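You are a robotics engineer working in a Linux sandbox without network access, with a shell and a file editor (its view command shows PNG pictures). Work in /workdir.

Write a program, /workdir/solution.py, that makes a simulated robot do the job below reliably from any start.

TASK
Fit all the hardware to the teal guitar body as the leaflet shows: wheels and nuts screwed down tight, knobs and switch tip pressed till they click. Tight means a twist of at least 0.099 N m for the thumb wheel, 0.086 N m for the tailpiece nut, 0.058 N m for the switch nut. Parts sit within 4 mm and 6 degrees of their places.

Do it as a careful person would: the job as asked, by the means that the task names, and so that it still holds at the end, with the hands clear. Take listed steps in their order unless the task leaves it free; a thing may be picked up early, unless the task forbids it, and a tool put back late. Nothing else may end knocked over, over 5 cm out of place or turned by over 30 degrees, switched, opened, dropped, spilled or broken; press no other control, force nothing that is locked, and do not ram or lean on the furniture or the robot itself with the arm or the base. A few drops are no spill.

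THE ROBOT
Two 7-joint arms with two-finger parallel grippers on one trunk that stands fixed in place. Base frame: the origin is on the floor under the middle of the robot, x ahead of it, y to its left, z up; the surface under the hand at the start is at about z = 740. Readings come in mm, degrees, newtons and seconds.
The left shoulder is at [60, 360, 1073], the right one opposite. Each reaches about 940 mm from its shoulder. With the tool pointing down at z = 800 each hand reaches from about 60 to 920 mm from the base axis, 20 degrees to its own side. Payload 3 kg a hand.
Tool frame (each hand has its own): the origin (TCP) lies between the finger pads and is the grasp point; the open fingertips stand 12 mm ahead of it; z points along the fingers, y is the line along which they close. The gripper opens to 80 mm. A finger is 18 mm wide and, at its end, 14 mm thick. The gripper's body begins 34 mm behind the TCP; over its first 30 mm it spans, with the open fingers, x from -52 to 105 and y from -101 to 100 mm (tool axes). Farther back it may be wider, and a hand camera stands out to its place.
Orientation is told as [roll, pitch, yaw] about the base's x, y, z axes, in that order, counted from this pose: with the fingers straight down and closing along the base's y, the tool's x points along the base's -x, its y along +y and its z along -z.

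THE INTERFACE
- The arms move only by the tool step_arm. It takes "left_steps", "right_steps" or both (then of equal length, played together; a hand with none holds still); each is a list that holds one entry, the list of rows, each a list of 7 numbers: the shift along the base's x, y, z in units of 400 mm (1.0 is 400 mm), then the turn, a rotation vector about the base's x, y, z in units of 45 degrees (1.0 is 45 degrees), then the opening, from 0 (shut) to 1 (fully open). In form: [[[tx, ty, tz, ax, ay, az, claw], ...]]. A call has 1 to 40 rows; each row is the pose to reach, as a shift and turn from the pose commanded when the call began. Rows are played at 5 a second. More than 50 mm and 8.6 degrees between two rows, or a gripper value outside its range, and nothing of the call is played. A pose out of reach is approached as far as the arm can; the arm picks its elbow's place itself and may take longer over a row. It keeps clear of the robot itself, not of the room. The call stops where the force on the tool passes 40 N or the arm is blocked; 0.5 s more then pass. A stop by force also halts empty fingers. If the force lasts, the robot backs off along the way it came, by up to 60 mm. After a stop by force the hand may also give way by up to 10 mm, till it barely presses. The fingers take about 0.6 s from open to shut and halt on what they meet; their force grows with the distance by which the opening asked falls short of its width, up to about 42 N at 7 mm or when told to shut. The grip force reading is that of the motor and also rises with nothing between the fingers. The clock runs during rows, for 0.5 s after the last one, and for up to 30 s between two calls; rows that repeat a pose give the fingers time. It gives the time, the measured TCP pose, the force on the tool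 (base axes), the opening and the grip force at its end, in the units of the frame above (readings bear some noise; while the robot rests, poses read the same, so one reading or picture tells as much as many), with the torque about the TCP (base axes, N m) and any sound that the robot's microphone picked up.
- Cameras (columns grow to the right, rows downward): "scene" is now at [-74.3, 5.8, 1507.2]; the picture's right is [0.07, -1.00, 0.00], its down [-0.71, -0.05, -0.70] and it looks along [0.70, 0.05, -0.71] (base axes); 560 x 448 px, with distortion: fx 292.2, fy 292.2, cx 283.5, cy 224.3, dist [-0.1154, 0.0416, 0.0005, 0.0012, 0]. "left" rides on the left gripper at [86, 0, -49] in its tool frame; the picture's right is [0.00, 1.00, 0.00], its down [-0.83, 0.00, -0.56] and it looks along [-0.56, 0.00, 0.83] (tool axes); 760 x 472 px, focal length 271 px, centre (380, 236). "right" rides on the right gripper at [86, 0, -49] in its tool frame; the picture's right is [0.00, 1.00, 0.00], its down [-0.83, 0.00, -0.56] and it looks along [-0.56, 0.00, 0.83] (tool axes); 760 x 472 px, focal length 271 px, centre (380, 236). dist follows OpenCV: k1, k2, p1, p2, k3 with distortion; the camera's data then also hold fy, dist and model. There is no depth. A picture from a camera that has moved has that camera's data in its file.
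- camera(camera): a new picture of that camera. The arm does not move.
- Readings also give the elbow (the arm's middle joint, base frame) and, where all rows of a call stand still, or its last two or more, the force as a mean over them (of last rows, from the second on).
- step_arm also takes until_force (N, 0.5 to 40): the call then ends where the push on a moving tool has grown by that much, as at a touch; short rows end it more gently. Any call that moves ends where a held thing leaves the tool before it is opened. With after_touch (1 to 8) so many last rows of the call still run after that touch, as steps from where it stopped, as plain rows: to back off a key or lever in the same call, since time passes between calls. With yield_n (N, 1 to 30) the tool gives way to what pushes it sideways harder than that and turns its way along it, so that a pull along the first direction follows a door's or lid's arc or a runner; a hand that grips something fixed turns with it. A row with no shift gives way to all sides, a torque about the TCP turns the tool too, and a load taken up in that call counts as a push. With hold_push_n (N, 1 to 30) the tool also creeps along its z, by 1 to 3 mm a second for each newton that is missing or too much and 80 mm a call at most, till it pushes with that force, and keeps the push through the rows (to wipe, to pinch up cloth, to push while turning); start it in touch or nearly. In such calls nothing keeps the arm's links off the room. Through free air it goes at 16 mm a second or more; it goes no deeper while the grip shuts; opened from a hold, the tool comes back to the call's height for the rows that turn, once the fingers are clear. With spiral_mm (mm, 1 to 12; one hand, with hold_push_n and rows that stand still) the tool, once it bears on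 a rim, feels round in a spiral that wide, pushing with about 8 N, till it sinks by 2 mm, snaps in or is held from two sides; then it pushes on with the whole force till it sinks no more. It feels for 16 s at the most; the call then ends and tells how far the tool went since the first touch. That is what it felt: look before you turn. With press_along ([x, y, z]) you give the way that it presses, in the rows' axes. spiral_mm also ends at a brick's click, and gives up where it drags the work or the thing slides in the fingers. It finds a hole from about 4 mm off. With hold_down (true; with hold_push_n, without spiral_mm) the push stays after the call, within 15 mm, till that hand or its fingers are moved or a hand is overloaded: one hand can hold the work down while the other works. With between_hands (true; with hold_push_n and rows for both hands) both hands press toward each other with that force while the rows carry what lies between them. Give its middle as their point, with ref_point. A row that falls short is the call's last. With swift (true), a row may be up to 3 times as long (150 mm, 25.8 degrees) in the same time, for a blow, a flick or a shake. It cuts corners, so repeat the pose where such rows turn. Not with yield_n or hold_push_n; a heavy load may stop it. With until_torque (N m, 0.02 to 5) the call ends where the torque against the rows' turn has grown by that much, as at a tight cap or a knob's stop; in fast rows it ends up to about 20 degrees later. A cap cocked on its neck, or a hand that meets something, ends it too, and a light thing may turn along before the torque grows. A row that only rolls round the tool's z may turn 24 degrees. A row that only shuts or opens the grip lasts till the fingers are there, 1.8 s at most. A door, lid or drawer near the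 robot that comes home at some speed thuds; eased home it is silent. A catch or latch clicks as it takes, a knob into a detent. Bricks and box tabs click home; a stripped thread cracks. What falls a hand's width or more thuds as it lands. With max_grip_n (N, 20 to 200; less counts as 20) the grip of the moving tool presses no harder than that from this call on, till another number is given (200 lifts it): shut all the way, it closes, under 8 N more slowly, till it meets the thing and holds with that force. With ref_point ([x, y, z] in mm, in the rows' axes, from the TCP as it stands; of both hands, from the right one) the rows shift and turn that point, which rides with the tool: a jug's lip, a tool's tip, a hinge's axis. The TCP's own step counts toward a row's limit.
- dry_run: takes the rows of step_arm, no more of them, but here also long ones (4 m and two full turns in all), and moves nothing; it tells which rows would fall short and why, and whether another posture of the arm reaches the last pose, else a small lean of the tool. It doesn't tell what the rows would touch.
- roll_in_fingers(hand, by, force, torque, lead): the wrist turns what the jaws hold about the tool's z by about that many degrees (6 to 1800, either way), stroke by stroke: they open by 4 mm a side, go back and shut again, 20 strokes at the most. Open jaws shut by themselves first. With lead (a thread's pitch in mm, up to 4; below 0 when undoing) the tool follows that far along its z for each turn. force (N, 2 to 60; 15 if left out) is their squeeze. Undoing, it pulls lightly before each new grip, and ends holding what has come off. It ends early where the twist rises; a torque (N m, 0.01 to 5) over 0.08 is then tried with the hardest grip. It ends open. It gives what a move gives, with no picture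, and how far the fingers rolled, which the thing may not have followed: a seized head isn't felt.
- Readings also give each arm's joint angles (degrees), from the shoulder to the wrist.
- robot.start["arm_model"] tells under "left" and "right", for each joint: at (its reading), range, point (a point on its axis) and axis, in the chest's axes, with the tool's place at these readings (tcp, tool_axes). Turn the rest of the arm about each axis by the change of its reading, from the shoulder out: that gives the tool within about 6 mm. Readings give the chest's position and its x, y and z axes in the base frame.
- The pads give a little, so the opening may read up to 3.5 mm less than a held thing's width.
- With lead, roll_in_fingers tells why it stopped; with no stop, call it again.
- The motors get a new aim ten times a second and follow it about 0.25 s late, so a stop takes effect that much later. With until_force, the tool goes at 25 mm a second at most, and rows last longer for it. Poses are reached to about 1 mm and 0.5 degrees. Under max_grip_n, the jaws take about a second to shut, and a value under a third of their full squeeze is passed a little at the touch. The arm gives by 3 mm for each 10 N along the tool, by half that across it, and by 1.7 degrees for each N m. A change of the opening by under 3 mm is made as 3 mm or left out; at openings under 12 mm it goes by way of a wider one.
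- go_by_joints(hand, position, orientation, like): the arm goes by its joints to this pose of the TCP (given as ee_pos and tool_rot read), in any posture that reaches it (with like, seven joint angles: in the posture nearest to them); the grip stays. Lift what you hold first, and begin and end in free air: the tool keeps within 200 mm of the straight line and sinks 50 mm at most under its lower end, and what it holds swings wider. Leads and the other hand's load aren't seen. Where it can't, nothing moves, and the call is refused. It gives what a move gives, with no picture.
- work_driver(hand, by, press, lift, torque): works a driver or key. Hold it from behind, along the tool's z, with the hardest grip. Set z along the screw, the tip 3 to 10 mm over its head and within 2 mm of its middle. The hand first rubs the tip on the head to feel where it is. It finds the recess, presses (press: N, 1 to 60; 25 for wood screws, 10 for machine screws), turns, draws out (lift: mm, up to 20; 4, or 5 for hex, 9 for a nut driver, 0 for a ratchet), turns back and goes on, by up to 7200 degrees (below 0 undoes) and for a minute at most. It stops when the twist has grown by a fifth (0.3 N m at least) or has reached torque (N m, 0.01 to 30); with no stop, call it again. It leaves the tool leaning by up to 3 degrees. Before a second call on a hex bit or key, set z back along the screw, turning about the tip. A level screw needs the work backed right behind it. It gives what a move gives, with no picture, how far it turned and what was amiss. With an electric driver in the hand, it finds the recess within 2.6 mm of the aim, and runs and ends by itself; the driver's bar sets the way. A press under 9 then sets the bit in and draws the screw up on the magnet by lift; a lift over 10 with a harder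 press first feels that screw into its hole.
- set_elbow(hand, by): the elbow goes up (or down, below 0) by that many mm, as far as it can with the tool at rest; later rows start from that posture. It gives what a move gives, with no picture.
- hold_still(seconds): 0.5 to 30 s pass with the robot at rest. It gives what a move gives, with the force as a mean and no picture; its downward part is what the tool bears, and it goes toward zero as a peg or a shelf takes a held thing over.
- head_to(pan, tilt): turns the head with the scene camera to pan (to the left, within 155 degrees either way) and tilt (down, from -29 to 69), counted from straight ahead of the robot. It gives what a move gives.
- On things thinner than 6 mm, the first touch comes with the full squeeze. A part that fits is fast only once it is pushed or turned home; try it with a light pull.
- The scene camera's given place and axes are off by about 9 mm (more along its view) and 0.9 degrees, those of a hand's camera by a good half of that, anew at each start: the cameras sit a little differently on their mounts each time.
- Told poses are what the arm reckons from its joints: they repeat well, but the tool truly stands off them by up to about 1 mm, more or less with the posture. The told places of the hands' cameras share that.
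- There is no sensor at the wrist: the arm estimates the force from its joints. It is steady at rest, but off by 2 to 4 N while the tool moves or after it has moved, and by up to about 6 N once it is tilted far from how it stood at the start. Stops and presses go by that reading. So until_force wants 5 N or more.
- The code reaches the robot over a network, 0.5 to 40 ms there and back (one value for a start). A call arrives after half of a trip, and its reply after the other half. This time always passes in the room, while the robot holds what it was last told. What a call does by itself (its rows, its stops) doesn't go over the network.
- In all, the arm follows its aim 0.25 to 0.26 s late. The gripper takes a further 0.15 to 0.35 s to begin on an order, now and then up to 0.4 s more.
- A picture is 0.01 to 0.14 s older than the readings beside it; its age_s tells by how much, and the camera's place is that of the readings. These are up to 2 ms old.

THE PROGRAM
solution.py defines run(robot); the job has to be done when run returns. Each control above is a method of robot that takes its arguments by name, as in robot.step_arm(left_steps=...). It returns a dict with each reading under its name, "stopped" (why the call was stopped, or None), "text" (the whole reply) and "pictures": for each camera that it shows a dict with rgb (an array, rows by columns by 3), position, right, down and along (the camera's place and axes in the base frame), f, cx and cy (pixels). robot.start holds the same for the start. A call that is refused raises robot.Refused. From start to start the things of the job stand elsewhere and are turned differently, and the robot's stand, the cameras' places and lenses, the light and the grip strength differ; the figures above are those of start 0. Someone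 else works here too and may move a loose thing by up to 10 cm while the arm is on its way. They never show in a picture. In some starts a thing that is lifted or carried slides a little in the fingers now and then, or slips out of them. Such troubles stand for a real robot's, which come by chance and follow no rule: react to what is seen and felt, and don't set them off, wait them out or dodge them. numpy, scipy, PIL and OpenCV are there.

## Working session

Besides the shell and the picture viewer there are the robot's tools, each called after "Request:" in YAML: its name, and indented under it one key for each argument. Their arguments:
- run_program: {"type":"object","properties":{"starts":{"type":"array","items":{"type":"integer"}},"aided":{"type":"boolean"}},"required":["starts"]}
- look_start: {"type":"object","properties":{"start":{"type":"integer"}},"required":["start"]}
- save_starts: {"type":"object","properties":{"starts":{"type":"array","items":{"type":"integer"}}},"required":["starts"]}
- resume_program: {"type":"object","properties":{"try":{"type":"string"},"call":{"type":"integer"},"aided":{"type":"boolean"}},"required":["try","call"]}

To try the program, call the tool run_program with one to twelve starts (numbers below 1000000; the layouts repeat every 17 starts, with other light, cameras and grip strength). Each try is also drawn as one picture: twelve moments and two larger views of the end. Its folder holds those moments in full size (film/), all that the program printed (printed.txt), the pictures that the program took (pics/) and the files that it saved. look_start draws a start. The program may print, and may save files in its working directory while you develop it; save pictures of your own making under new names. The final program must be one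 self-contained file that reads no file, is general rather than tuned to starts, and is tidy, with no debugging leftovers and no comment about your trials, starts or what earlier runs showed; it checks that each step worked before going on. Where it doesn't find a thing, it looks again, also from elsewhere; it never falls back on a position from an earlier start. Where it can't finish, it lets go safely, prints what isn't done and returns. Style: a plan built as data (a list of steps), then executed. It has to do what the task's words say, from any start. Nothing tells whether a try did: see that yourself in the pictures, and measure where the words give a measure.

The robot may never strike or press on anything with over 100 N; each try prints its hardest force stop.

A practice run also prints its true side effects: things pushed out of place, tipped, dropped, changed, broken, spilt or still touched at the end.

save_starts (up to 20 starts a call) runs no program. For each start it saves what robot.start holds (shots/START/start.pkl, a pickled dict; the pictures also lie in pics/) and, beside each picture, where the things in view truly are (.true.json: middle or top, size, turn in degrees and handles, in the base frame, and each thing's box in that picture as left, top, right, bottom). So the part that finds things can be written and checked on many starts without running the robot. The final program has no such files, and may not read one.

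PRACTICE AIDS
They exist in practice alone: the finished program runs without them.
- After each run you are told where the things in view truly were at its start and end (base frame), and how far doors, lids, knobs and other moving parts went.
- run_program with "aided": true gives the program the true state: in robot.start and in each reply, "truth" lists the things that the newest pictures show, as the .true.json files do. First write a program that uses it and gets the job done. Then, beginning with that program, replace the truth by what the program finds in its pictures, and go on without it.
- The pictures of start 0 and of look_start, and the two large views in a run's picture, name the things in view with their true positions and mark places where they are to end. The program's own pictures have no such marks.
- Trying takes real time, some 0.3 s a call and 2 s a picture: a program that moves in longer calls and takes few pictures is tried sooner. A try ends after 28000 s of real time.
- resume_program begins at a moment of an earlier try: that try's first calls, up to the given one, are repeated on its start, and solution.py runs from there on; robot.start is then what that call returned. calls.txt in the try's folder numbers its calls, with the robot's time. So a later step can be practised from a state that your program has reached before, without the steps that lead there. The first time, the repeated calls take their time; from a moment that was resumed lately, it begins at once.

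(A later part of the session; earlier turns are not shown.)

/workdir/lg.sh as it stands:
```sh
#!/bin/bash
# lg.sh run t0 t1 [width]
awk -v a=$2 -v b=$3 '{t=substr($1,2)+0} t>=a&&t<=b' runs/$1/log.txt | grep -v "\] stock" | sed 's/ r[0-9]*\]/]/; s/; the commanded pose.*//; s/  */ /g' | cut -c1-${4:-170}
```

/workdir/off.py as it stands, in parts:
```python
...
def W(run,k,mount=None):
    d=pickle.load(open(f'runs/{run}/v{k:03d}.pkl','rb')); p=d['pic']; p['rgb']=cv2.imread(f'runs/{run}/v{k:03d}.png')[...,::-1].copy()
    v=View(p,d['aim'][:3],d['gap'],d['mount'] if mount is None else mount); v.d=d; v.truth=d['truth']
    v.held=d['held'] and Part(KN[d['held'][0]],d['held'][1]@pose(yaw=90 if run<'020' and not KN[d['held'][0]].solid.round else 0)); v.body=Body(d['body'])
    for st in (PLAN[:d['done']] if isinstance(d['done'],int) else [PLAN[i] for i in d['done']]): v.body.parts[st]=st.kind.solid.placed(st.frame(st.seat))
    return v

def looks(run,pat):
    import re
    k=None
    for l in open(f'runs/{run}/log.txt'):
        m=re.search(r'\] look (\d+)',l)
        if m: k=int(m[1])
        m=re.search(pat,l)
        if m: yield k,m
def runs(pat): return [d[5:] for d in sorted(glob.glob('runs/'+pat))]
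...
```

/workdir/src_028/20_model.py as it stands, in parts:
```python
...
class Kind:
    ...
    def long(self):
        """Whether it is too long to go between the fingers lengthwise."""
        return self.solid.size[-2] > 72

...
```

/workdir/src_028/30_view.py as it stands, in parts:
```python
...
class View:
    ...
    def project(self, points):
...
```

```bash
cd /workdir; cat src/70_job.py
```

```text
# ---------------------------------------------------------------------------------------------
# The job
# ---------------------------------------------------------------------------------------------

TRIES = 8
SPOT_CONTRAST = 0.27


class Job:
    """`arm` is the arm at work. Parts of the `upset` kinds may have fallen, and may lie any way up."""

    def __init__(self, robot):
        self.robot, self.bench = robot, Bench()
        self.arms = [Arm(robot, 'left'), Arm(robot, 'right')]
        self.to_do, self.upset = list(PLAN), set()

    # Getting about

    def arms_near(self, point):
        return sorted(self.arms, key=lambda arm: apart(arm.shoulder, point))

    def withdraw(self, arm):
        """Draws the hand up from among the things."""
        top = self.bench.above(arm.aim, arm.held)
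        if top[2] > arm.aim[2] + 2:
            arm.go(top, stride=20)

    def drive(self, arm, goal, opening):
        """Takes the hand to the goal. A shoulder that has wound up is unwound first, far from the leaflet."""
        self.withdraw(arm)
        if abs(arm.joints[0]) > 120 and self.bench.front:
            note('unwind', arm.side, arm.joints)
            arm.go(np.r_[min(arm.aim[0], self.bench.front + 150), arm.aim[1], arm.rest[2], arm.aim[3:]])
            arm.unwind()
        arm.opening = arm.opening if opening is None else opening
        arm.move(*self.bench.route(arm, goal, arm.gap if opening is None else opening))

    def park(self, arm):
        if np.abs(arm.aim - arm.rest).max() > 10:
            self.drive(arm, arm.rest, None)

    def travel(self, arm, goal, opening=None):
        """Parks the other arm and takes this hand to the goal."""
        self.park(self.arms[arm is self.arms[0]])
        self.arm = arm
        self.drive(arm, goal, opening)

    def look_from(self, eye, pitch, yaw=0.0, opening=80, arm=None):
        """A view from that point, or from as near to it as the hand has room and reach."""
        arm = arm or self.arms_near(eye)[0]
        wanted = camera_aim(eye, yaw, pitch)
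        for aim in np.linspace(wanted, (450, 300 * arm.sign, *wanted[2:]), 15):
            if arm.reaches(aim, 0.5) and self.bench.clearance([aim], opening) > 15:
                break
        self.travel(arm, aim, opening)
        return arm.look()

    # Looking

    def spot_body(self):
        """Roughly where the body lies, as the scene camera sees it with the arms out of the way."""
        for arm in self.arms:
            self.park(arm)
        for pan, tilt in ((0, 50), (30, 45), (-30, 45), (0, 65)):
            self.robot.head_to(pan=pan, tilt=tilt)
            centre = spot_teal(View(self.robot.camera(camera='scene')['pictures']['scene']))
            if centre is not None:
                return centre
        raise Trouble('the guitar body is not in sight')

    def calibrate_camera(self, arm):
        """Finds the body, and how this hand's camera sits on its mount. Gives a view of the body."""
        for height in (190, 170, 210):
            centre = self.spot_body() if self.bench.body is None or height != 190 else self.bench.body.frame[:3, 3]
            views = [self.look_from(carry(pose(centre, yaw), (-85, 0, height)), 0, yaw, opening, arm)
                     for yaw, opening in ((0, 80), (-90 * arm.sign, 24))]
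            mount, body = mount_from_pads(views), Body(None)
            views[0].remount(mount)
            body.frame, _ = body.search(views[0], centre[:2], 90, range(0, 360, 3))
            mount, share = calibrate(views, body, mount)
            note('calibrated', arm.side, mount, share, body.frame[:3, 3], heading(body.frame))
            if share > 0.68:
                arm.mount, self.bench.body = mount, body
                return views[0]
        raise Trouble(f"the {arm.side} camera doesn't show the guitar body clearly")

    def survey(self):
        """Finds the body, the table, the leaflet and the loose parts."""
        bench = self.bench
        middle = [self.calibrate_camera(arm) for arm in self.arms]
        x, y = bench.body.frame[:2, 3]
        views = {sign: [self.look_from((x + dx, y + sign * dy, z), pitch) for dx, dy, z, pitch in
                        ((-140, 140, 1010, 25), (-75, 350, 1070, 20))] for sign in (-1, 1)}
        wide = [views[-1][1], views[1][1]]
        front = find_table_front(wide, bench.body) or find_table_front(
            [self.look_from((x - 170, y + dy, 1030), 20) for dy in (300, -300)], bench.body)
        if front is None:
            raise Trouble("the table's edge is not in sight")
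        sides = [find_table_side(views[sign], front, y, sign) for sign in (-1, 1)]
        leaflet, share = find_leaflet(middle + wide, front + 600, bench.body)
        note('room', front, sides, leaflet[:2, 3], heading(leaflet), share)
        if share > 0.5:
            bench.furnish(front, sides, leaflet, 420)
        else:
            bench.furnish(front, sides, pose((front + 365, y, TABLE)), 700)
        for sign in (1, -1):
            views[sign].append(self.look_from((x + 75, y + sign * 350, 1020), 0))
            self.take_stock(views[sign], (front + 295, y + sign * 290), (295, 290))

    def models(self, kinds):
        """The ways in which parts of these kinds may lie, as far as they are still wanted."""
        return [kind.lying(tilt) for kind in kinds if any(step.kind is kind for step in self.to_do)
                for tilt in (0, 90) if tilt == kind.tilt or kind in self.upset and kind.may_tip]

    def take_stock(self, views, centre, half):
        """Brings the list of loose parts up to date within a patch of the table."""
        bench, screens = self.bench, self.bench.body.bulk
        within_patch = [part for part in bench.loose if (np.abs(part.middle[:2] - centre) < half).all() and not part.on_body]
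        seen = [appraise(part, views, screens) for part in within_patch]
        seen += find_parts(views, self.models(KINDS), centre, half, TABLE, bench.may_lie, screens)
        parts = [part for part in bench.loose if part not in within_patch] + list(map(bench.as_known, seen))
        bench.note_parts(likeliest(parts, [step.kind for step in self.to_do]))
        note('stock', [(part.kind.name, part.tilt + part.askew, *part.middle.round().tolist(), round(float(part.score), 2)) for part in bench.loose])

    def take_stock_of_body(self, views):
        """Brings the list of loose parts up to date on the body. Away from its pockets, a part has to hide teal."""
        bench, body, wanted = self.bench, self.bench.body, [step.kind for step in self.to_do]
        screens, covers = body.bulk + body.solids, [body.covered(view) for view in views]

        def allowed(part):
            core, at_pocket = carry(part.frame, part.kind.solid.core())[None], body.pocket_at(part.middle, 6)
            hiding = np.mean([view.sample(view.project(core), cover) for view, cover in zip(views, covers)])
            enough = 0 if at_pocket and part.solid.round else 0.1 if at_pocket or part.askew else 0.3
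            return hiding >= enough and bench.may_lie(part)
        levels = [(body.frame[:3, 3], 200)] + [(carry(body.frame, pocket.frame[:3, 3]), 36) for pocket in POCKETS]
        parts = [part for part in bench.loose if not part.on_body]
        for at, half in levels:
            parts += map(bench.as_known, find_parts(views, self.models(self.upset), at[:2], half, at[2], allowed, screens))
        for kind in self.upset:
            if sum(part.kind is kind and part.score > 0.75 for part in likeliest(parts, wanted)) < wanted.count(kind):
                parts += map(bench.as_known, filter(allowed, find_askew(views, kind, body)))
        bench.note_parts(likeliest(parts, wanted))
        note('stock', [(part.kind.name, part.tilt + part.askew, *part.middle.round().tolist(), round(float(part.score), 2)) for part in bench.loose])

    def look_round(self, point):
        """Takes stock of the table round a point, from two sides."""
        views = [self.look_from((point[0] + dx, point[1] + dy, z), pitch)
                 for dx, dy, z, pitch in ((-110, 50, 980, 10), (-20, -50, 970, 25))]
        self.take_stock(views, point[:2], (150, 170))

    def look_again(self, part):
        """Takes stock of the body or the table, wherever the part was last seen."""
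        if part.on_body:
            self.look_over_body()
        else:
            self.look_round(part.middle)

    def searches(self, kind):
        """The looks that cover the table and the body, beginning near the hand."""
        middle = self.bench.body.frame[1, 3]
        patches = [(self.bench.front + dx, middle + dy) for dx in (130, 400) for dy in (400, 140, -140, -400)]
        way = [self.arm.aim]
        while patches:
            patches.sort(key=lambda patch: apart(patch, way[-1]))
            way.append(patches.pop(0))
            yield functools.partial(self.look_round, way[-1])
        yield self.look_over_body

    def find(self, kind, searches):
        """The likeliest loose part of a kind, first of all one on the body. While one is missing, it is searched for."""
        wanted = [step.kind for step in self.to_do].count(kind)
        while len(self.bench.parts_of(kind, 0.6 if kind in self.upset else 0.45)) < wanted:
            self.upset.add(kind)
            search = next(searches, None)
            if search is None:
                break
            search()
        if not self.bench.parts_of(kind, 0):
            raise Trouble(f'no {kind.name} is in sight')
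        return max(self.bench.parts_of(kind, 0), key=lambda part: part.score + (part.on_body and part.score > 0.6))

    def look_over_body(self):
        """Finds the body anew, wherever it has gone, and any loose part that lies on it."""
        body, views = self.bench.body, []
        for along, back, height in ((-70, 60, 180), (70, 60, 180), (0, 100, 230)):
            view = self.look_from(carry(body.frame, (along, 0, height)) - (back, 0, 0), 10)
            frame, share = body.track(view, body.frame)
            if share < 0.6:
                frame, share = body.search(view, body.frame[:2, 3], 130, heading(body.frame) + np.arange(-60, 61, 3))
            note('body anew', frame[:3, 3], heading(frame), share)
            if share > 0.55:
                body.frame, views = frame, views + [view]
            if len(views) == 2:
                break
        if not views:
            raise Trouble('the guitar body is not where it was')
        self.take_stock_of_body(views)

    def track_body(self, view, doubtful=()):
        """Follows the body's small shifts in a close view. The doubtful solids may stand on it."""
        body = self.bench.body
        body.doubtful = doubtful
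        frame, share = body.track(view, pose((*body.frame[:2, 3], BODY_TOP), heading(body.frame)))
        note('track', frame[:3, 3], heading(frame), share)
        if share < 0.45:
            raise Trouble('the guitar body is not where it was')
        body.frame = frame

    def which_way_up(self, part):
        """The part as it really lies, judged by the end at which its hole or its poles show."""
        face, guesses, contrasts = 1 if part.kind.spots[0][2] else -1, (part, part.reversed), {}
        for side in (face, -face):
            way = self.bench.viewpoint(self.arms_near(part.middle), part.middle, carry(part.ground, (100 * side, 0, 130)))
            if way is None or max(contrasts.values(), default=0) > 1.5 * SPOT_CONTRAST:
                break
            self.travel(*way, 80)
            view = self.arm.look()
            sight = (view.eye - part.middle) / np.linalg.norm(view.eye - part.middle)
            for guess in guesses:
                if face * guess.frame[:3, 2] @ sight > 0.35:
                    contrast = spot_contrast(refine(guess, [view], reaches=(7, 5, 3, 2, 1.5)), view)
                    contrasts[guess] = max(contrast, contrasts.get(guess, 0))
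        note('which way', part.kind.name, part.tilt, [round(contrasts.get(guess, -1), 2) for guess in guesses])
        best = max(guesses, key=lambda guess: contrasts.get(guess, SPOT_CONTRAST))
        self.bench.exchange(part, best)
        return best

    def inspect(self, arm, part):
        """Looks closely at a loose part. Gives it as it really is and lies, or None if it is gone."""
        view, base = arm.look(), part.ground[2, 3]
        screens = self.bench.body.bulk + self.bench.body.solids

        def fitted(kind, near):
            guess = near if part.askew else kind.lying(part.tilt, (*near.middle[:2], base), heading(part.ground))
            reaches = (7, 5, 3, 2, 1.5) if near is part else (4, 3, 2, 1.5)
            return appraise(refine(guess, [view], screens, reaches, (1.5,) * 6 if part.askew else None), [view], screens)
        nearby = [part, *itertools.islice(propose(view, part, part.middle[:2], 16, base), 0 if part.askew else 4)]
        match, fit = max(((shape_match(fit, view, screens)[0], fit) for fit in (fitted(part.kind, near) for near in nearby)),
                         key=lambda pair: pair[0])
        trusted = part.score > 0.65
        fit.score = max(fit.score, 0.8 * match * trusted)
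        rivals = [fitted(kind, fit) for kind in KINDS if kind is not part.kind and kind.solid.round == part.solid.round
                  and np.allclose(kind.solid.half[:2], part.solid.half[:2], rtol=0.3) and not (part.tilt or part.on_body)]
        best = max([fit, *rivals], key=lambda guess: guess.score + 0.1 * (trusted and guess is fit))
        note('inspect', part.kind.name, best.middle, best.middle - part.middle, round(match, 2), [(g.kind.name, round(g.score, 2)) for g in [fit, *rivals]])
        seen = [best] if best.score > 0.4 else []
        self.bench.exchange(part, *seen)
        return best if seen else None

    def height_in_place(self, arm, step, heights):
        """The height at which the view shows the step's part at its place, near one of these; or None."""
        view, body = arm.look(), self.bench.body
        self.track_body(view, [step.kind.solid.placed(step.frame(height)) for height in heights])
        screens = body.bulk + [solid.placed(body.frame) for solid in body.parts.values()]
        fits = [refine(Part(step.kind, body.frame @ step.frame(height)), [view], screens, (4, 3, 2, 1.5),
                       (0.7, 0.7, 1.5, 0.01, 0.7, 0.7)) for height in heights]
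        match, fit = max(((shape_match(fit, view, screens)[0], fit) for fit in fits), key=lambda pair: pair[0])
        match += 0.4 * (step.kind.colour == 'orange') * (colour_match(fit, view) - 0.5)
        x, y, height = within(body.frame, fit.frame[:3, 3])
        note('in place', step.kind.name, round(match, 2), np.array([x - step.place[0], y - step.place[1], height]))
        return height if match > (0.49 if fit.solid.round else 0.7) and apart((x, y), step.place) < 2.5 else None

    # Handling

    def pick_up(self, step):
        """Gets a part for the step into a hand that can set it in, moving or righting it first if need be."""
        bench, searches = self.bench, self.searches(step.kind)
        for _ in range(TRIES + 2):
            part = self.find(step.kind, searches)
            if part.kind.spots and not part.askew and (part.tilt or part.kind in self.upset):
                part = self.which_way_up(part)
            way = bench.way_to_take(self.arms_near(part.middle), part, step)
            if way is None:
                if part.solid.round and (pocket := bench.body.pocket_at(part.middle)):
                    self.draw_to_middle(part, pocket)
                part.score = min(part.score, 0.4)
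                bench.misses.append(part)
                self.look_again(part)
                continue
            arm, grip, put_down = way
            note('way', step.kind.name, part.middle, part.tilt, arm.side, grip, put_down)
            aim = arm.wind(grip.aim(part))
            self.travel(arm, bench.above(aim), grip.opening(part))
            if not arm.feel_to(backed(aim, aim[2] + 42)):
                raise Trouble(f'something stands in the way to the {step.kind.name}')
            seen = self.inspect(arm, part)
            if seen is None:
                bench.misses.append(part)
                self.look_again(part)
            elif (seen.kind is part.kind and apart(seen.middle, part.middle) < 6
                  and abs(wrap(heading(seen.ground) - heading(part.ground))) < 15):
                self.take(arm, seen, grip)
                if put_down is None:
                    bench.level = CARRY_LEVEL
                    return arm
                self.put_down(arm, put_down)
        raise Trouble(f'the {step.kind.name} could not be picked up')

    def draw_to_middle(self, part, pocket):
        """Presses on a part that lies at a pocket's wall, and draws it to where the fingers can get round it."""
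        offset, leeway = within(pocket.frame, part.middle)[:2], pocket.half[:2] - (15.5, 10.5)
        start = np.clip(offset, -leeway, leeway)
        start, end = (carry(pocket.frame, (*at, 0))[:2] for at in (start, np.clip(start - offset, -leeway, leeway)))
        ways = [(arm, arm.wind(np.r_[start, part.top + FINGERTIP + 4, heading(pocket.frame) + turn, 0]))
                for arm in self.arms_near(part.middle) for turn in (90, -90)]
        arm, aim = max(ways, key=lambda way: min(self.bench.approach_room(*way, 0), 0.5) - abs(way[0].winding(way[1])) / 500)
        note('drag', offset, arm.side, aim)
        self.travel(arm, self.bench.above(aim), 0)
        if arm.feel_to(aim) and not arm.feel_to(lifted(aim, -9), stride=2):
            arm.go(np.r_[end, arm.aim[2:]], stride=2, hold_push_n=10)
        arm.go(lifted(arm.aim, 15))

    def take(self, arm, part, grip):
        """Lowers the open hand round the part, shuts it and lifts."""
        aim = arm.wind(grip.aim(part))
        if not arm.feel_to(backed(aim, aim[2] + 35), aim) and arm.aim[2] > aim[2] + 1.5:
            raise Trouble(f'the fingers met something beside the {part.kind.name}')
        if not part.askew and part.top < aim[2] - fingers_below(aim[4]) + 2:
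            arm.go(lifted(aim, -1.3))
        held = grip.held(part, arm.aim)
        arm.close()
        note('took', part.kind.name, arm.aim - aim, arm.gap)
        self.bench.exchange(part)
        if not (arm.gap > 0.6 * grip.width(part) if grip.skew or part.askew else arm.spans(grip.width(part))):
            self.bench.misses.append(part)
            arm.open(grip.opening(part))
            raise Trouble(f'the fingers did not get hold of the {part.kind.name}')
        arm.held = held
        arm.move(lifted(aim, 12), self.bench.above(lifted(aim, 12), held), stride=15)

    def put_down(self, arm, aim):
        """Puts the held part down at the aim, and notes where it lies."""
        held = arm.held
        self.travel(arm, self.bench.above(lifted(aim, 12), held))
        arm.feel_to(lifted(aim, 12), aim)
        if arm.aim[2] > aim[2] + 12:
            self.bench.lumps.append(Solid((30, 20), pose((*aim[:2], TABLE))))
            raise Trouble('something lies where a part was to be put down')
        at, yaw = carry(arm.tool, held.middle), heading(arm.tool @ held.ground)
        arm.open(arm.gap + 14)
        self.withdraw(arm)
        self.bench.loose.append(held.kind.lying(held.tilt, (*at[:2], TABLE), yaw))
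        self.look_round(at)

    def check_hold(self, arm, view):
        """Corrects how the part sits in the fingers, where the view shows that clearly."""
        fit = refine(Part(arm.held.kind, view.tool @ arm.held.frame), [view], (), (8, 6, 4, 3, 2, 1.5),
                     (1.5, 1.5, 1.0, 0.01, 2, 0.5))
        match, _ = shape_match(fit, view)
        seen = Part(fit.kind, np.linalg.inv(view.tool) @ fit.frame)
        note('hold', round(match, 2), seen.middle - arm.held.middle,
             Rotation.from_matrix(seen.frame[:3, :3] @ arm.held.frame[:3, :3].T).as_rotvec(degrees=True), arm.gap)
        if match > 0.4:
            arm.held = replace(arm.held, frame=pose((seen.middle - arm.held.middle) * (1, 0, 1)) @ arm.held.frame)
        view.blinds += [fit.solid]

    def set_in(self, arm, step):
        """Sets the held part in at its place and lets go of it."""
        bench = self.bench
        yaw = bench.seat_yaw(arm, step, arm.held, -2)
        if yaw is None:
            raise Trouble(f'there is no room to set the {step.kind.name} in')

        def aim(height):
            return bench.seat_aim(arm, step, arm.held, yaw, height)

        def depth():
            return within(bench.body.frame, carry(arm.tool, arm.held.frame[:3, 3]))[2]
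        for _ in range(3):
            over = aim(CARRY_LEVEL - BODY_TOP)
            self.travel(arm, np.r_[over[:4], max(over[4], 0)])
            view = arm.look()
            self.check_hold(arm, view)
            self.track_body(view)
            over = aim(CARRY_LEVEL - BODY_TOP)
            arm.move(over)
            sank = arm.feel_to(aim(step.entry + 3)) and arm.feel_to(aim(step.start), stride=2)
            note('lowered', sank, depth(), arm.aim - aim(step.start), arm.push)
            if depth() > step.entry - 2:
                arm.stay(10, hold_push_n=8, spiral_mm=3, press_along=[0, 0, -1])
                note('spiral', depth(), arm.aim - aim(step.start), arm.push)
            if arm.aim[2] - aim(step.start)[2] < max(2.5, 0.4 * (step.entry - step.start)):
                arm.open(arm.gap + 6)
                arm.go(lifted(arm.aim, 12), bench.above(lifted(arm.aim, 12)), stride=15)
                return
            arm.go(over, stride=15)
        raise Trouble(f'the {step.kind.name} does not go in')

    def hand_over_place(self, step, height, opening):
        """Brings an upright hand over the step's place. Gives the arm and the aims that it has room for."""
        choices = [(arm, self.bench.upright_aims(arm, step, height, opening)) for arm in self.arms]
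        arm, aims = max(choices, key=lambda choice: min(len(choice[1]), 15) + 0.5 * (choice[0] is self.arm))
        if not aims:
            raise Trouble(f'no hand has room over the {step.kind.name}')
        centre = self.bench.body.frame[:3, 3]
        facing = min(aims, key=lambda aim: apart(carry(pose(aim[:3], aim[3]), (60, 0, 0)), centre)
                     + (0.3 * abs(aim[3] - arm.aim[3]) if arm is self.arm else 0))
        self.travel(arm, self.bench.above(facing), opening)
        return arm, aims

    def screw(self, step):
        """Runs the part down with a light grip, then tightens it till the twist is well over what is asked."""
        kind = step.kind
        width, lowest = kind.solid.size[0], step.seat + 0.3 * kind.solid.height + FINGERTIP
        arm, aims = self.hand_over_place(step, lowest, width + 8)
        height = self.height_in_place(arm, step, (step.start, step.seat))
        if height is None:
            raise Trouble(f'the {kind.name} is not on its thread')
        first = np.r_[carry(self.bench.body.frame, (*step.place, lowest + step.lead)), aims[-1][3:]]
        sweep = first[3] - aims[0][3]
        arm.move(lifted(first, arm.aim[2] - first[2]))
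        if not arm.feel_to(first):
            raise Trouble(f'the fingers met something beside the {kind.name}')

        def grasp(force):
            arm.close(force)
            if not arm.spans(width):
                raise Trouble(f'the fingers did not get hold of the {kind.name}')

        def stroke(force, by, swing):
            """Turns the part, and tells the twist that falls away as the fingers open."""
            if arm.aim[3] - by < first[3] - sweep - 2:
                arm.roll(first[3] - arm.aim[3], arm.aim[2] - first[2])
                arm.move(first)
            grasp(force)
            arm.roll(-by, step.lead * by / 360, swing)
            twist = arm.twist
            arm.open(width + 8)
            note('stroke', force, by, round(twist - arm.twist, 3), arm.aim[:3] - first[:3])
            return twist - arm.twist

        def pull():
            """Tries the part with a light pull. One that lies upside down sinks past the thread, and comes off."""
            grasp(FIRM_GRIP)
            gripped = arm.aim
            if arm.feel_to(lifted(gripped, 8), stride=1) and arm.spans(width):
                loose = kind.lying(180 * sunk, carry(self.bench.body.frame, (*step.place, height)))
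                arm.held = Grip(0).held(loose, gripped)
                raise Trouble(f'the {kind.name} does not take its thread')
            arm.open(width + 8)
            arm.move(gripped)
        turns, sunk = (step.start - step.seat) / step.lead + 0.3, height < (step.start + step.seat) / 2
        if sunk:
            pull()
        for force, share in ((FIRM_GRIP, 1), (FULL_GRIP, 0.3), (FULL_GRIP, 0.7)):
            for _ in range(int(np.ceil(360 * share * turns / sweep))):
                stroke(LIGHT_GRIP, sweep, 23)
            tight = (count for count in range(6) if stroke(force, 12, 2.5) > step.tight + 0.04)
            if len(list(itertools.islice(tight, 2))) == 2:
                self.withdraw(arm)
                return
            pull()
        raise Trouble(f'the {kind.name} does not come tight')

    def press(self, step):
        """Presses on the part with the shut fingers, harder and harder, till it clicks."""
        top = step.start + step.kind.solid.height + FINGERTIP
        arm, _ = self.hand_over_place(step, top, 50)
        height = self.height_in_place(arm, step, (step.start, step.start + 4))
        if height is None:
            raise Trouble(f'the {step.kind.name} is not on its shaft')
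        at = carry(self.bench.body.frame, (*step.place, top))
        arm.move(np.r_[at[:2], max(arm.aim[2], at[2] + 14), arm.aim[3:]])
        arm.close(LIGHT_GRIP)
        arm.feel_to(np.r_[at[:2], at[2] - 6, arm.aim[3:]], stride=2)
        for _ in range(25):
            note('press', arm.aim[2] - at[2], arm.push, arm.clicked)
            if arm.clicked or arm.push > 37 or not arm.go(lifted(arm.aim, -1.5)):
                break
        arm.go(np.r_[at[:2], at[2] + 20, arm.aim[3:]], stride=15)
        if not arm.clicked:
            raise Trouble(f'the {step.kind.name} did not click')

    def is_in(self, step, heights, proofs=1):
        """Looks whether the step's part is at its place, at about one of these heights, in so many of three views."""
        arm, aims = self.hand_over_place(step, self.bench.level - BODY_TOP + FINGERTIP, 80)
        for spare, aim in ((2, None), (1, aims[len(aims) // 4]), (0, aims[3 * len(aims) // 4])):
            if aim is not None:
                self.travel(arm, self.bench.above(aim))
            height = self.height_in_place(arm, step, heights)
            proofs -= height is not None and min(heights) - 2.5 < height < max(heights) + 2.5
            if not 0 < proofs <= spare:
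                break
        return proofs == 0

    def recover(self, step, mishap):
        """Frees the hand and sees how things stand after a trouble. Tells whether the part is at its place."""
        self.upset.add(step.kind)
        self.bench.level = CARRY_LEVEL + (0 if step.kind.solid.round else 32)
        self.let_go()
        self.look_over_body()
        if self.is_in(step, (step.start, step.seat), 2):
            place = carry(self.bench.body.frame, (*step.place, 0))
            self.bench.note_parts([part for part in self.bench.loose if apart(part.middle, place) > 8])
            return True
        self.look_round(mishap)
        return False

    def carry_out(self, step):
        """Does one step of the plan, and tries again after a trouble."""
        mishap = None
        for _ in range(TRIES):
            try:
                if mishap is None or not self.recover(step, mishap):
                    for arm in self.arms:
                        arm.clicked = False
                    self.set_in(self.pick_up(step), step)
                if step.finish != 'rest':
                    getattr(self, step.finish)(step)
                if not self.is_in(step, (step.seat,)):
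                    raise Trouble(f'the {step.kind.name} is not seated')
                self.bench.body.parts[step] = step.kind.solid.placed(step.frame(step.seat))
                self.bench.level = CARRY_LEVEL
                self.bench.note_parts([part for part in self.bench.loose if not part.on_body])
                self.to_do.remove(step)
                return
            except Trouble as trouble:
                print(f'{step.kind.name}: {trouble}; looking again')
                mishap = self.arm.aim[:3]
        raise Trouble(f'the {step.kind.name} could not be fitted')

    def let_go(self):
        """Frees the working hand: a held part goes on the table, anything else stays where it is."""
        arm = self.arm
        if arm.held is None and arm.opening == 0 and arm.gap > 3:
            arm.open(arm.gap + 8)
        self.withdraw(arm)
        for _ in range(3):
            if arm.held:
                with contextlib.suppress(Trouble, StopIteration):
                    self.put_down(arm, next(self.bench.put_downs(arm, arm.held, arm.aim))[0])


def run(robot):
    job = Job(robot)
    try:
        job.survey()
        for step in PLAN:
            job.carry_out(step)
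            note('DONE', step.kind.name)
    except Trouble as trouble:
        print(f'Stopping: {trouble}.')
    with contextlib.suppress(Trouble):
        job.let_go()
    for arm in job.arms:
        with contextlib.suppress(Trouble):
            job.park(arm)
    print('Not done: ' + ', '.join(step.kind.name for step in job.to_do) if job.to_do else 'All the hardware is fitted.')
```

```bash
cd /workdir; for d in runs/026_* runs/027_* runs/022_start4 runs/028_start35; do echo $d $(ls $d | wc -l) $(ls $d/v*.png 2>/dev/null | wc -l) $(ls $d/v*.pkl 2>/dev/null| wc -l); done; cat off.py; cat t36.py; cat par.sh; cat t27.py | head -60
```

```text
runs/026_start17 266 122 122
runs/026_start18 444 211 211
runs/026_start19 316 147 147
runs/026_start20 331 158 158
runs/026_start21 371 178 178
runs/026_start22 414 196 196
runs/026_start23 254 116 116
runs/026_start24 262 120 120
runs/026_start25 494 238 238
runs/026_start26 174 76 76
runs/026_start27 604 292 292
runs/026_start28 787 386 386
runs/027_start29 254 119 119
runs/027_start30 400 189 189
runs/027_start31 571 280 280
runs/027_start32 252 115 115
runs/027_start33 320 149 149
runs/027_start34 544 261 261
runs/022_start4 791 390 390
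runs/028_start35 0 0 0
from main import *
import vlib,pickle,glob,os,time
np.set_printoptions(precision=2,suppress=True,linewidth=200)
def V(run,name,mount=np.zeros(6)):
    p=vlib.load(run,name)
    if 'dist' in p: v=View(p); v.truth=p['truth']; return v
    n='left' if np.linalg.norm(p['arm']['left_ee_pos']-p['position'])<np.linalg.norm(p['arm']['right_ee_pos']-p['position']) else 'right'
    v=View(p,p['arm'][n+'_ee_pos'],p['arm'][n+'_finger_gap'],mount); v.truth=p['truth']; v.hand=n; return v
def SV(i,name,mount=np.zeros(6)): return V(os.path.basename(glob.glob(f'runs/01[01]_start{i}')[0]),name,mount)
def overlay(v,edges,s=2,box=None,col=(255,0,0),im=None):
    if im is None: im=cv2.resize(v.picture['rgb'],None,fx=s,fy=s,interpolation=cv2.INTER_CUBIC)
    for a in v.project(edges[:,:3]): cv2.circle(im,tuple(np.round((a+0.5)*s-0.5).astype(int).tolist()),1 if s>2 else 0,col,-1)
    return im if box is None else im[box[1]*s:box[3]*s,box[0]*s:box[2]*s]
NAMES={'guitar bridge':BRIDGE,**{k.name:k for k in KINDS}}
M=pickle.load(open('mounts.pkl','rb'))
def survey(i,names=('AL','AR','BL','BR')): return [SV(i,n,M[i,n[-1]][0]) for n in names]
def true_parts(i):
    T={(t['name'],tuple(t['centre'])):t for t in SV(i,'S').truth}
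    for v in survey(i):
        for t in v.truth:
            if not any(k[0]==t['name'] and np.linalg.norm(np.subtract(k[1],t['centre']))<3 for k in T): T[t['name'],tuple(t['centre'])]=t
    return [NAMES[t['name']].lying(NAMES[t['name']].tilt,(*t['centre'][:2],740),t['yaw']) for t in T.values() if t['name'] in NAMES]
def rayof(v,u,w): return v.camera[:3,:3]@[(u-379.5)/v.picture['f'],(w-235.5)/v.picture['f'],1]
def hitz(v,u,w,z): d=rayof(v,u,w); return v.eye+d*(z-v.eye[2])/d[2]
def tri(obs):
    A=0;b=0
    for v,u,w in obs:
        d=rayof(v,u,w); d/=np.linalg.norm(d); P=np.eye(3)-np.outer(d,d); A=A+P; b=b+P@v.eye
    return np.linalg.solve(A,b)
KN={k.name:k for k in KINDS}
def W(run,k,mount=None):
    d=pickle.load(open(f'runs/{run}/v{k:03d}.pkl','rb')); p=d['pic']; p['rgb']=cv2.imread(f'runs/{run}/v{k:03d}.png')[...,::-1].copy()
    v=View(p,d['aim'][:3],d['gap'],d['mount'] if mount is None else mount); v.d=d; v.truth=d['truth']
    v.held=d['held'] and Part(KN[d['held'][0]],d['held'][1]@pose(yaw=90 if run<'020' and not KN[d['held'][0]].solid.round else 0)); v.body=Body(d['body'])
    for st in (PLAN[:d['done']] if isinstance(d['done'],int) else [PLAN[i] for i in d['done']]): v.body.parts[st]=st.kind.solid.placed(st.frame(st.seat))
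    return v

def looks(run,pat):
    import re
    k=None
    for l in open(f'runs/{run}/log.txt'):
        m=re.search(r'\] look (\d+)',l)
        if m: k=int(m[1])
        m=re.search(pat,l)
        if m: yield k,m
def runs(pat): return [d[5:] for d in sorted(glob.glob('runs/'+pat))]
def crop(v,c,h=32,s=3,E=None,label=None):
    u,w=v.project(np.asarray(c,float)).astype(int); u=int(np.clip(u,h,760-h)); w=int(np.clip(w,h,472-h))
    im=overlay(v,np.zeros((0,6)) if E is None else E,s,(u-h,w-h,u+h,w+h),(0,255,255)).copy()
    if label is not None: cv2.putText(im,str(label),(3,14),0,0.45,(255,0,0),1)
    return im
from t27 import *
import t30
K={k.name:k for k in KINDS}
C=list(t30.CASES)
half=int(sys.argv[1])>0
for r,ks,name,t in C[half::2]:
    test(r,ks,K[name],False); sys.stdout.flush()
export OMP_NUM_THREADS=1 OPENBLAS_NUM_THREADS=1; (python $1 0 1 2 3 4 5 6 7 > /tmp/a.txt 2>&1 & python $1 8 9 10 11 12 13 15 16 > /tmp/b.txt 2>&1; wait); cat /tmp/a.txt /tmp/b.txt
from off import *
import main,sys
LOG=[]; main.note=lambda *a:LOG.append(a)
import t10; main.note=lambda *a:LOG.append(a)
def job(v,i,known=()):
    J=Job.__new__(Job); B=J.bench=Bench(); B.body=v.body; J.to_do=[s for s in PLAN if s not in v.body.parts]; J.upset=set(); fr,L,_=pickle.load(open(f'v/room{i}.pkl','rb')); y=B.body.frame[1,3]; B.furnish(fr,(y-490,y+580),L,420); return J
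def show(p,B): return f"{p.kind.name} t{p.tilt} a{int(p.askew)} {within(B.body.frame,p.middle).round(1)} lean{np.degrees(np.arccos(min(1,p.frame[2,2]))):.0f} yaw{heading(p.ground):.0f} {p.score:.2f}"
def test(run,ks,kind,plan=True):
    i=int(run.split('start')[1])%17; i=i if i!=14 else 13
    Vs=[W(run,k) for k in ks]; J=job(Vs[-1],i); J.upset={kind}; t=time.time(); B=J.bench
    J.take_stock_of_body(Vs)
    print(run,ks,f'{time.time()-t:.0f}s truth',[(within(B.body.frame,t['centre']).round(1),t['tilt'],t['yaw']) for t in Vs[-1].truth if t['name'].endswith(kind.name) and t['centre'][2]>752])
    for p in B.loose: print('    ',show(p,B))
    if plan and B.loose:
        R=t10.Fake(i); arms=[Arm(R,'left'),Arm(R,'right')]; t=time.time(); B.level+=0 if kind.solid.round else 32
        w=B.way_to_take(arms,B.loose[0],next(s for s in PLAN if s.kind is kind)); print('     way',w and (w[0].side,w[1],w[2]),f'{time.time()-t:.0f}s')
    return J,Vs
if __name__=='__main__':
    test('022_start11',(26,27),BLACK_PICKUP); test('022_start11',(70,71),CREAM_KNOB); test('022_start11',(48,49),PICKUP_RING)
    for k in (GOLD_PICKUP,PICKUP_RING,BRIDGE,SWITCH_NUT,BLACK_KNOB): test('022_start11',(26,27),k,False)
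```

```bash
cd /workdir; ./lg.sh 027_start29 0 420 200 | head -90
```

```text
[0 #0] cwd /workdir/runs/027_start29
[13 #10] look 1 left [557.4 6.1 922.7 0.1 0. ] [ 23 22 14 113 -7 46 40]
[16 #14] look 2 left [557.1 5. 923.2 -90. 0.1] [ 10 23 27 113 -15 47 -45]
[16 #14] calibrated left [ 1.7 3.3 -5.6 0.3 -0.1 0. ] 0.88 [575.2 2.7 782. ] -92.83
[27 #20] look 3 right [577.1 2.9 922.8 -0.1 0. ] [ 21 25 15 108 -9 48 41]
[31 #24] look 4 right [575.3 3.5 923.4 90.1 0.1] [ 8 27 29 108 -18 49 -44]
[31 #24] calibrated right [ -3.7 3.9 -12.8 0.4 -0. -0. ] 0.84 [575.3 2.2 782.9] -93.02
[36 #28] look 5 right [ 492.1 -137.5 928.6 0.1 25. ] [ 7 14 17 121 7 68 21]
[38 #32] look 6 right [ 564.6 -348.1 994.7 -0. 20. ] [ -5 9 6 116 0 75 2]
[45 #38] look 7 left [493.3 142. 929.4 0.3 24.8] [ -6 15 31 122 2 68 24]
[48 #42] look 8 left [564.5 352.5 993.9 -0.2 20.2] [-18 10 20 116 -2 75 3]
[48 #42] room 351.35 [np.float64(-508.7753223737045), np.float64(581.7246776262955)] [ 749.6 -103.4] 0.02 0.74
[57 #46] look 9 left [736.6 352.1 971. -0.1 0.2] [-16 29 20 94 -12 59 8]
[89 #52] look 10 right [ 736.8 -347.3 971.6 -0.1 0. ] [-2 28 4 95 -2 58 3]
[89 #52] way tailpiece [840.7 323.3 745.9] 0 left Grip(turn=270, pitch=-10, skew=0, along=0, room=7, righting=0, wall=0, rise=0.0) None
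[117 #59] look 11 left [833.8 322.7 796.1 1. -10.3] [ -6 58 12 74 -17 39 12]
[117 #59] inspect tailpiece [840.4 323. 746.2] [-0.3 -0.3 0.3] 0.93 [('tailpiece', 0.93), ('bridge', 0.32)]
[121 #61] took tailpiece [-0.2 -0.1 0. -0.1 0.2] 17.30
[126 #66] look 12 left [580.5 110.3 839.2 -3. -0.1] [ 6 27 20 121 -16 34 34]
[126 #66] hold 0.90 [ 0.1 0. -0.2] [ 0.1 -0. -0.2] 17.30
[126 #66] track [575.3 2.7 782.4] -92.85 0.86
[132 #69] lowered True 3.19 [-0.1 -0.4 0.2 -0.1 -0.2] -0.50
[138 #75] look 13 left [580.9 109.6 836.9 -82.4 -0.4] [-11 32 36 120 -30 38 -37]
[138 #75] track [575.3 2.4 782.2] -92.80 0.86
[138 #75] in place tailpiece 0.86 [0. 0.4 3.2]
[138 #75] DONE tailpiece
[138 #75] way thumb wheel [382. -25. 744.1] 0 right Grip(turn=45, pitch=0, skew=0, along=0, room=7, righting=0, wall=0, rise=0.0) None
[150 #82] look 14 right [382.6 -25.4 795.1 44.9 -0.1] [ 27 20 16 143 -19 18 15]
[150 #82] inspect thumb wheel [381.7 -25. 744. ] [-0.3 -0. -0. ] 0.62 [('thumb wheel', 0.62), ('tailpiece nut', 0.0), ('switch nut', 0.0), ('cream knob', 0.0), ('black knob', 0.0)]
[154 #84] took thumb wheel [-0.4 0.6 0.1 -0.1 -0.1] 20.90
[160 #87] DROPPED thumb wheel [570.2 40.1 837.5 176.6 -0.1]
[162 #88] PRINT thumb wheel: the thumb wheel has left the fingers; looking again
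[172 #94] look 15 left [594.5 72.3 898.3 -0. 10.1] [-14 36 46 106 -24 59 43]
[172 #94] body anew [575.4 2.7 782.1] -92.81 0.86
[182 #100] look 16 right [588.5 -67.5 899.5 0.3 9.8] [-17 38 50 106 -27 60 45]
[182 #100] body anew [575.4 1.9 782.3] -92.95 0.83
[201 #105] look 17 right [615.3 54.6 837.4 225.1 0.2] [ -11 69 66 88 -67 68 -157]
[201 #105] track [574.8 2.1 782.2] -93.07 0.82
[201 #105] in place thumb wheel 0.22 [-0.3 -0.6 7.4]
[209 #110] look 18 right [615.1 55.2 837.3 10.3 0. ] [ 3 52 43 90 -41 54 49]
[209 #110] track [575. 2.1 782.5] -92.98 0.83
[209 #110] in place thumb wheel 0.23 [ 0.1 -0. 7.4]
[214 #114] look 19 right [615.3 55. 836.6 153.5 0.3] [ -8 64 60 88 -60 64 -87]
[214 #114] track [575.2 2.1 782.5] -93.08 0.85
[214 #114] in place thumb wheel 0.26 [ 0. -0.3 8. ]
[224 #120] look 20 left [537.2 90. 916.4 -0.2 10.4] [-25 28 56 119 -21 56 43]
[227 #122] unwind right [-153.7, 65.1, 119.1, 157.3, -54.1, 77.1, 6.3]
[239 #128] look 21 right [607.9 -10. 889.1 -0.1 24.7] [22 43 10 80 5 79 29]
[239 #128] way thumb wheel [541.3 29.2 785.2] 0 left Grip(turn=210, pitch=0, skew=0, along=0, room=7, righting=0, wall=0, rise=10) [655.5 253.2 754.3 0. 0.6]
[253 #135] look 22 left [541.7 29.3 837.4 -56.8 -0.1] [-10 37 45 118 -41 42 4]
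[253 #135] inspect thumb wheel [540.8 29.4 785.8] [-0.5 0.2 0.7] 0.74 [('thumb wheel', 0.74)]
[257 #137] took thumb wheel [ 0.1 -0.1 0.5 -0.1 -0.2] 20.40
[270 #147] look 23 left [622.2 302.9 916.8 -0. 10. ] [-31 24 39 115 -17 58 17]
[272 #151] look 24 left [693.2 203.1 889.3 0.1 25. ] [-12 52 36 74 -19 86 24]
[272 #151] way thumb wheel [655.9 253.5 744. ] 0 left Grip(turn=345, pitch=0, skew=0, along=0, room=7, righting=0, wall=0, rise=0.0) None
[284 #156] look 25 left [655.9 254.7 795.1 -15. -0.2] [-24 41 34 112 -37 37 19]
[284 #156] inspect thumb wheel [656. 253.5 743.9] [ 0.2 -0.1 -0. ] 0.65 [('thumb wheel', 0.65), ('tailpiece nut', 0.0), ('switch nut', 0.0), ('cream knob', 0.0), ('black knob', 0.0)]
[288 #158] took thumb wheel [-0. 0.2 -0.3 0.1 0.4] 20.60
[294 #163] look 26 left [ 615.3 54.5 836.1 -122.8 0.3] [-18 50 53 105 -51 53 -64]
[294 #163] hold 0.77 [-1.1 -0.1 0.5] [ 0. 0.4 -0. ] 20.60
[294 #163] track [575.2 2.2 782.3] -92.85 0.87
[299 #166] > step_arm stopped in row 11 (left hand): the force on the tool changed by as much as was asked
[299 #166] lowered False 7.00 [-0.4 0.2 -0.4 0.1 -0. ] 1.60
[304 #172] look 27 left [ 615.3 55.9 836.3 -121.8 -0.1] [-18 50 53 105 -50 52 -63]
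[304 #172] track [575.2 2.9 782.2] -92.73 0.88
[304 #172] in place thumb wheel 0.63 [-0. -0. 7.7]
[319 #177] stroke 20 288.00 0.05 [-0.4 0.1 -0.5]
[330 #182] stroke 20 288.00 0.02 [ 0.7 -0.9 0.6]
[341 #187] stroke 20 288.00 -0.01 [-0.5 0.1 -1.1]
[350 #192] stroke 20 288.00 0.11 [ 0.2 -0.2 -0.6]
[361 #197] stroke 20 288.00 0.01 [-0.6 0. -0.4]
[371 #202] stroke 20 288.00 -0.03 [-0.4 -0.2 0. ]
[381 #207] stroke 20 288.00 0.01 [ 0.1 -0.7 -0.6]
[391 #212] stroke 20 288.00 0.15 [ 0.2 -0.3 -0.6]
[402 #217] stroke 20 288.00 0.06 [ 0.2 -0.5 -0.5]
[410 #222] stroke 34 12 0.06 [-0.6 -0.3 0.5]
[414 #225] stroke 34 12 0.29 [-0.6 -0.1 0.4]
[419 #228] stroke 34 12 0.17 [-0.6 0. 0.4]
```

```bash
cd /workdir; cat > t40.py <<'E'
from off import *
rows=[]
for kind in ('tailpiece','bridge'):
    ims=[]
    for r in runs('02[67]_start*')[:9]:
        for k,m in looks(r,rf'inspect {kind} \[([-\d. ]+)\]'):
            v=W(r,k); c=np.array(m[1].split(),float); u,w=v.project(c).astype(int)
            u=int(np.clip(u,130,630)); w=int(np.clip(w,40,430))
            ims.append(cv2.resize(v.picture['rgb'][w-40:w+40,u-130:u+130],None,fx=2.4,fy=2.4,interpolation=cv2.INTER_CUBIC)); break
    rows.append(np.vstack(ims[:6]))
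cv2.imwrite('v/long.png',np.hstack(rows)[...,::-1])
E
python3 t40.py
```

```text
(no output)
```

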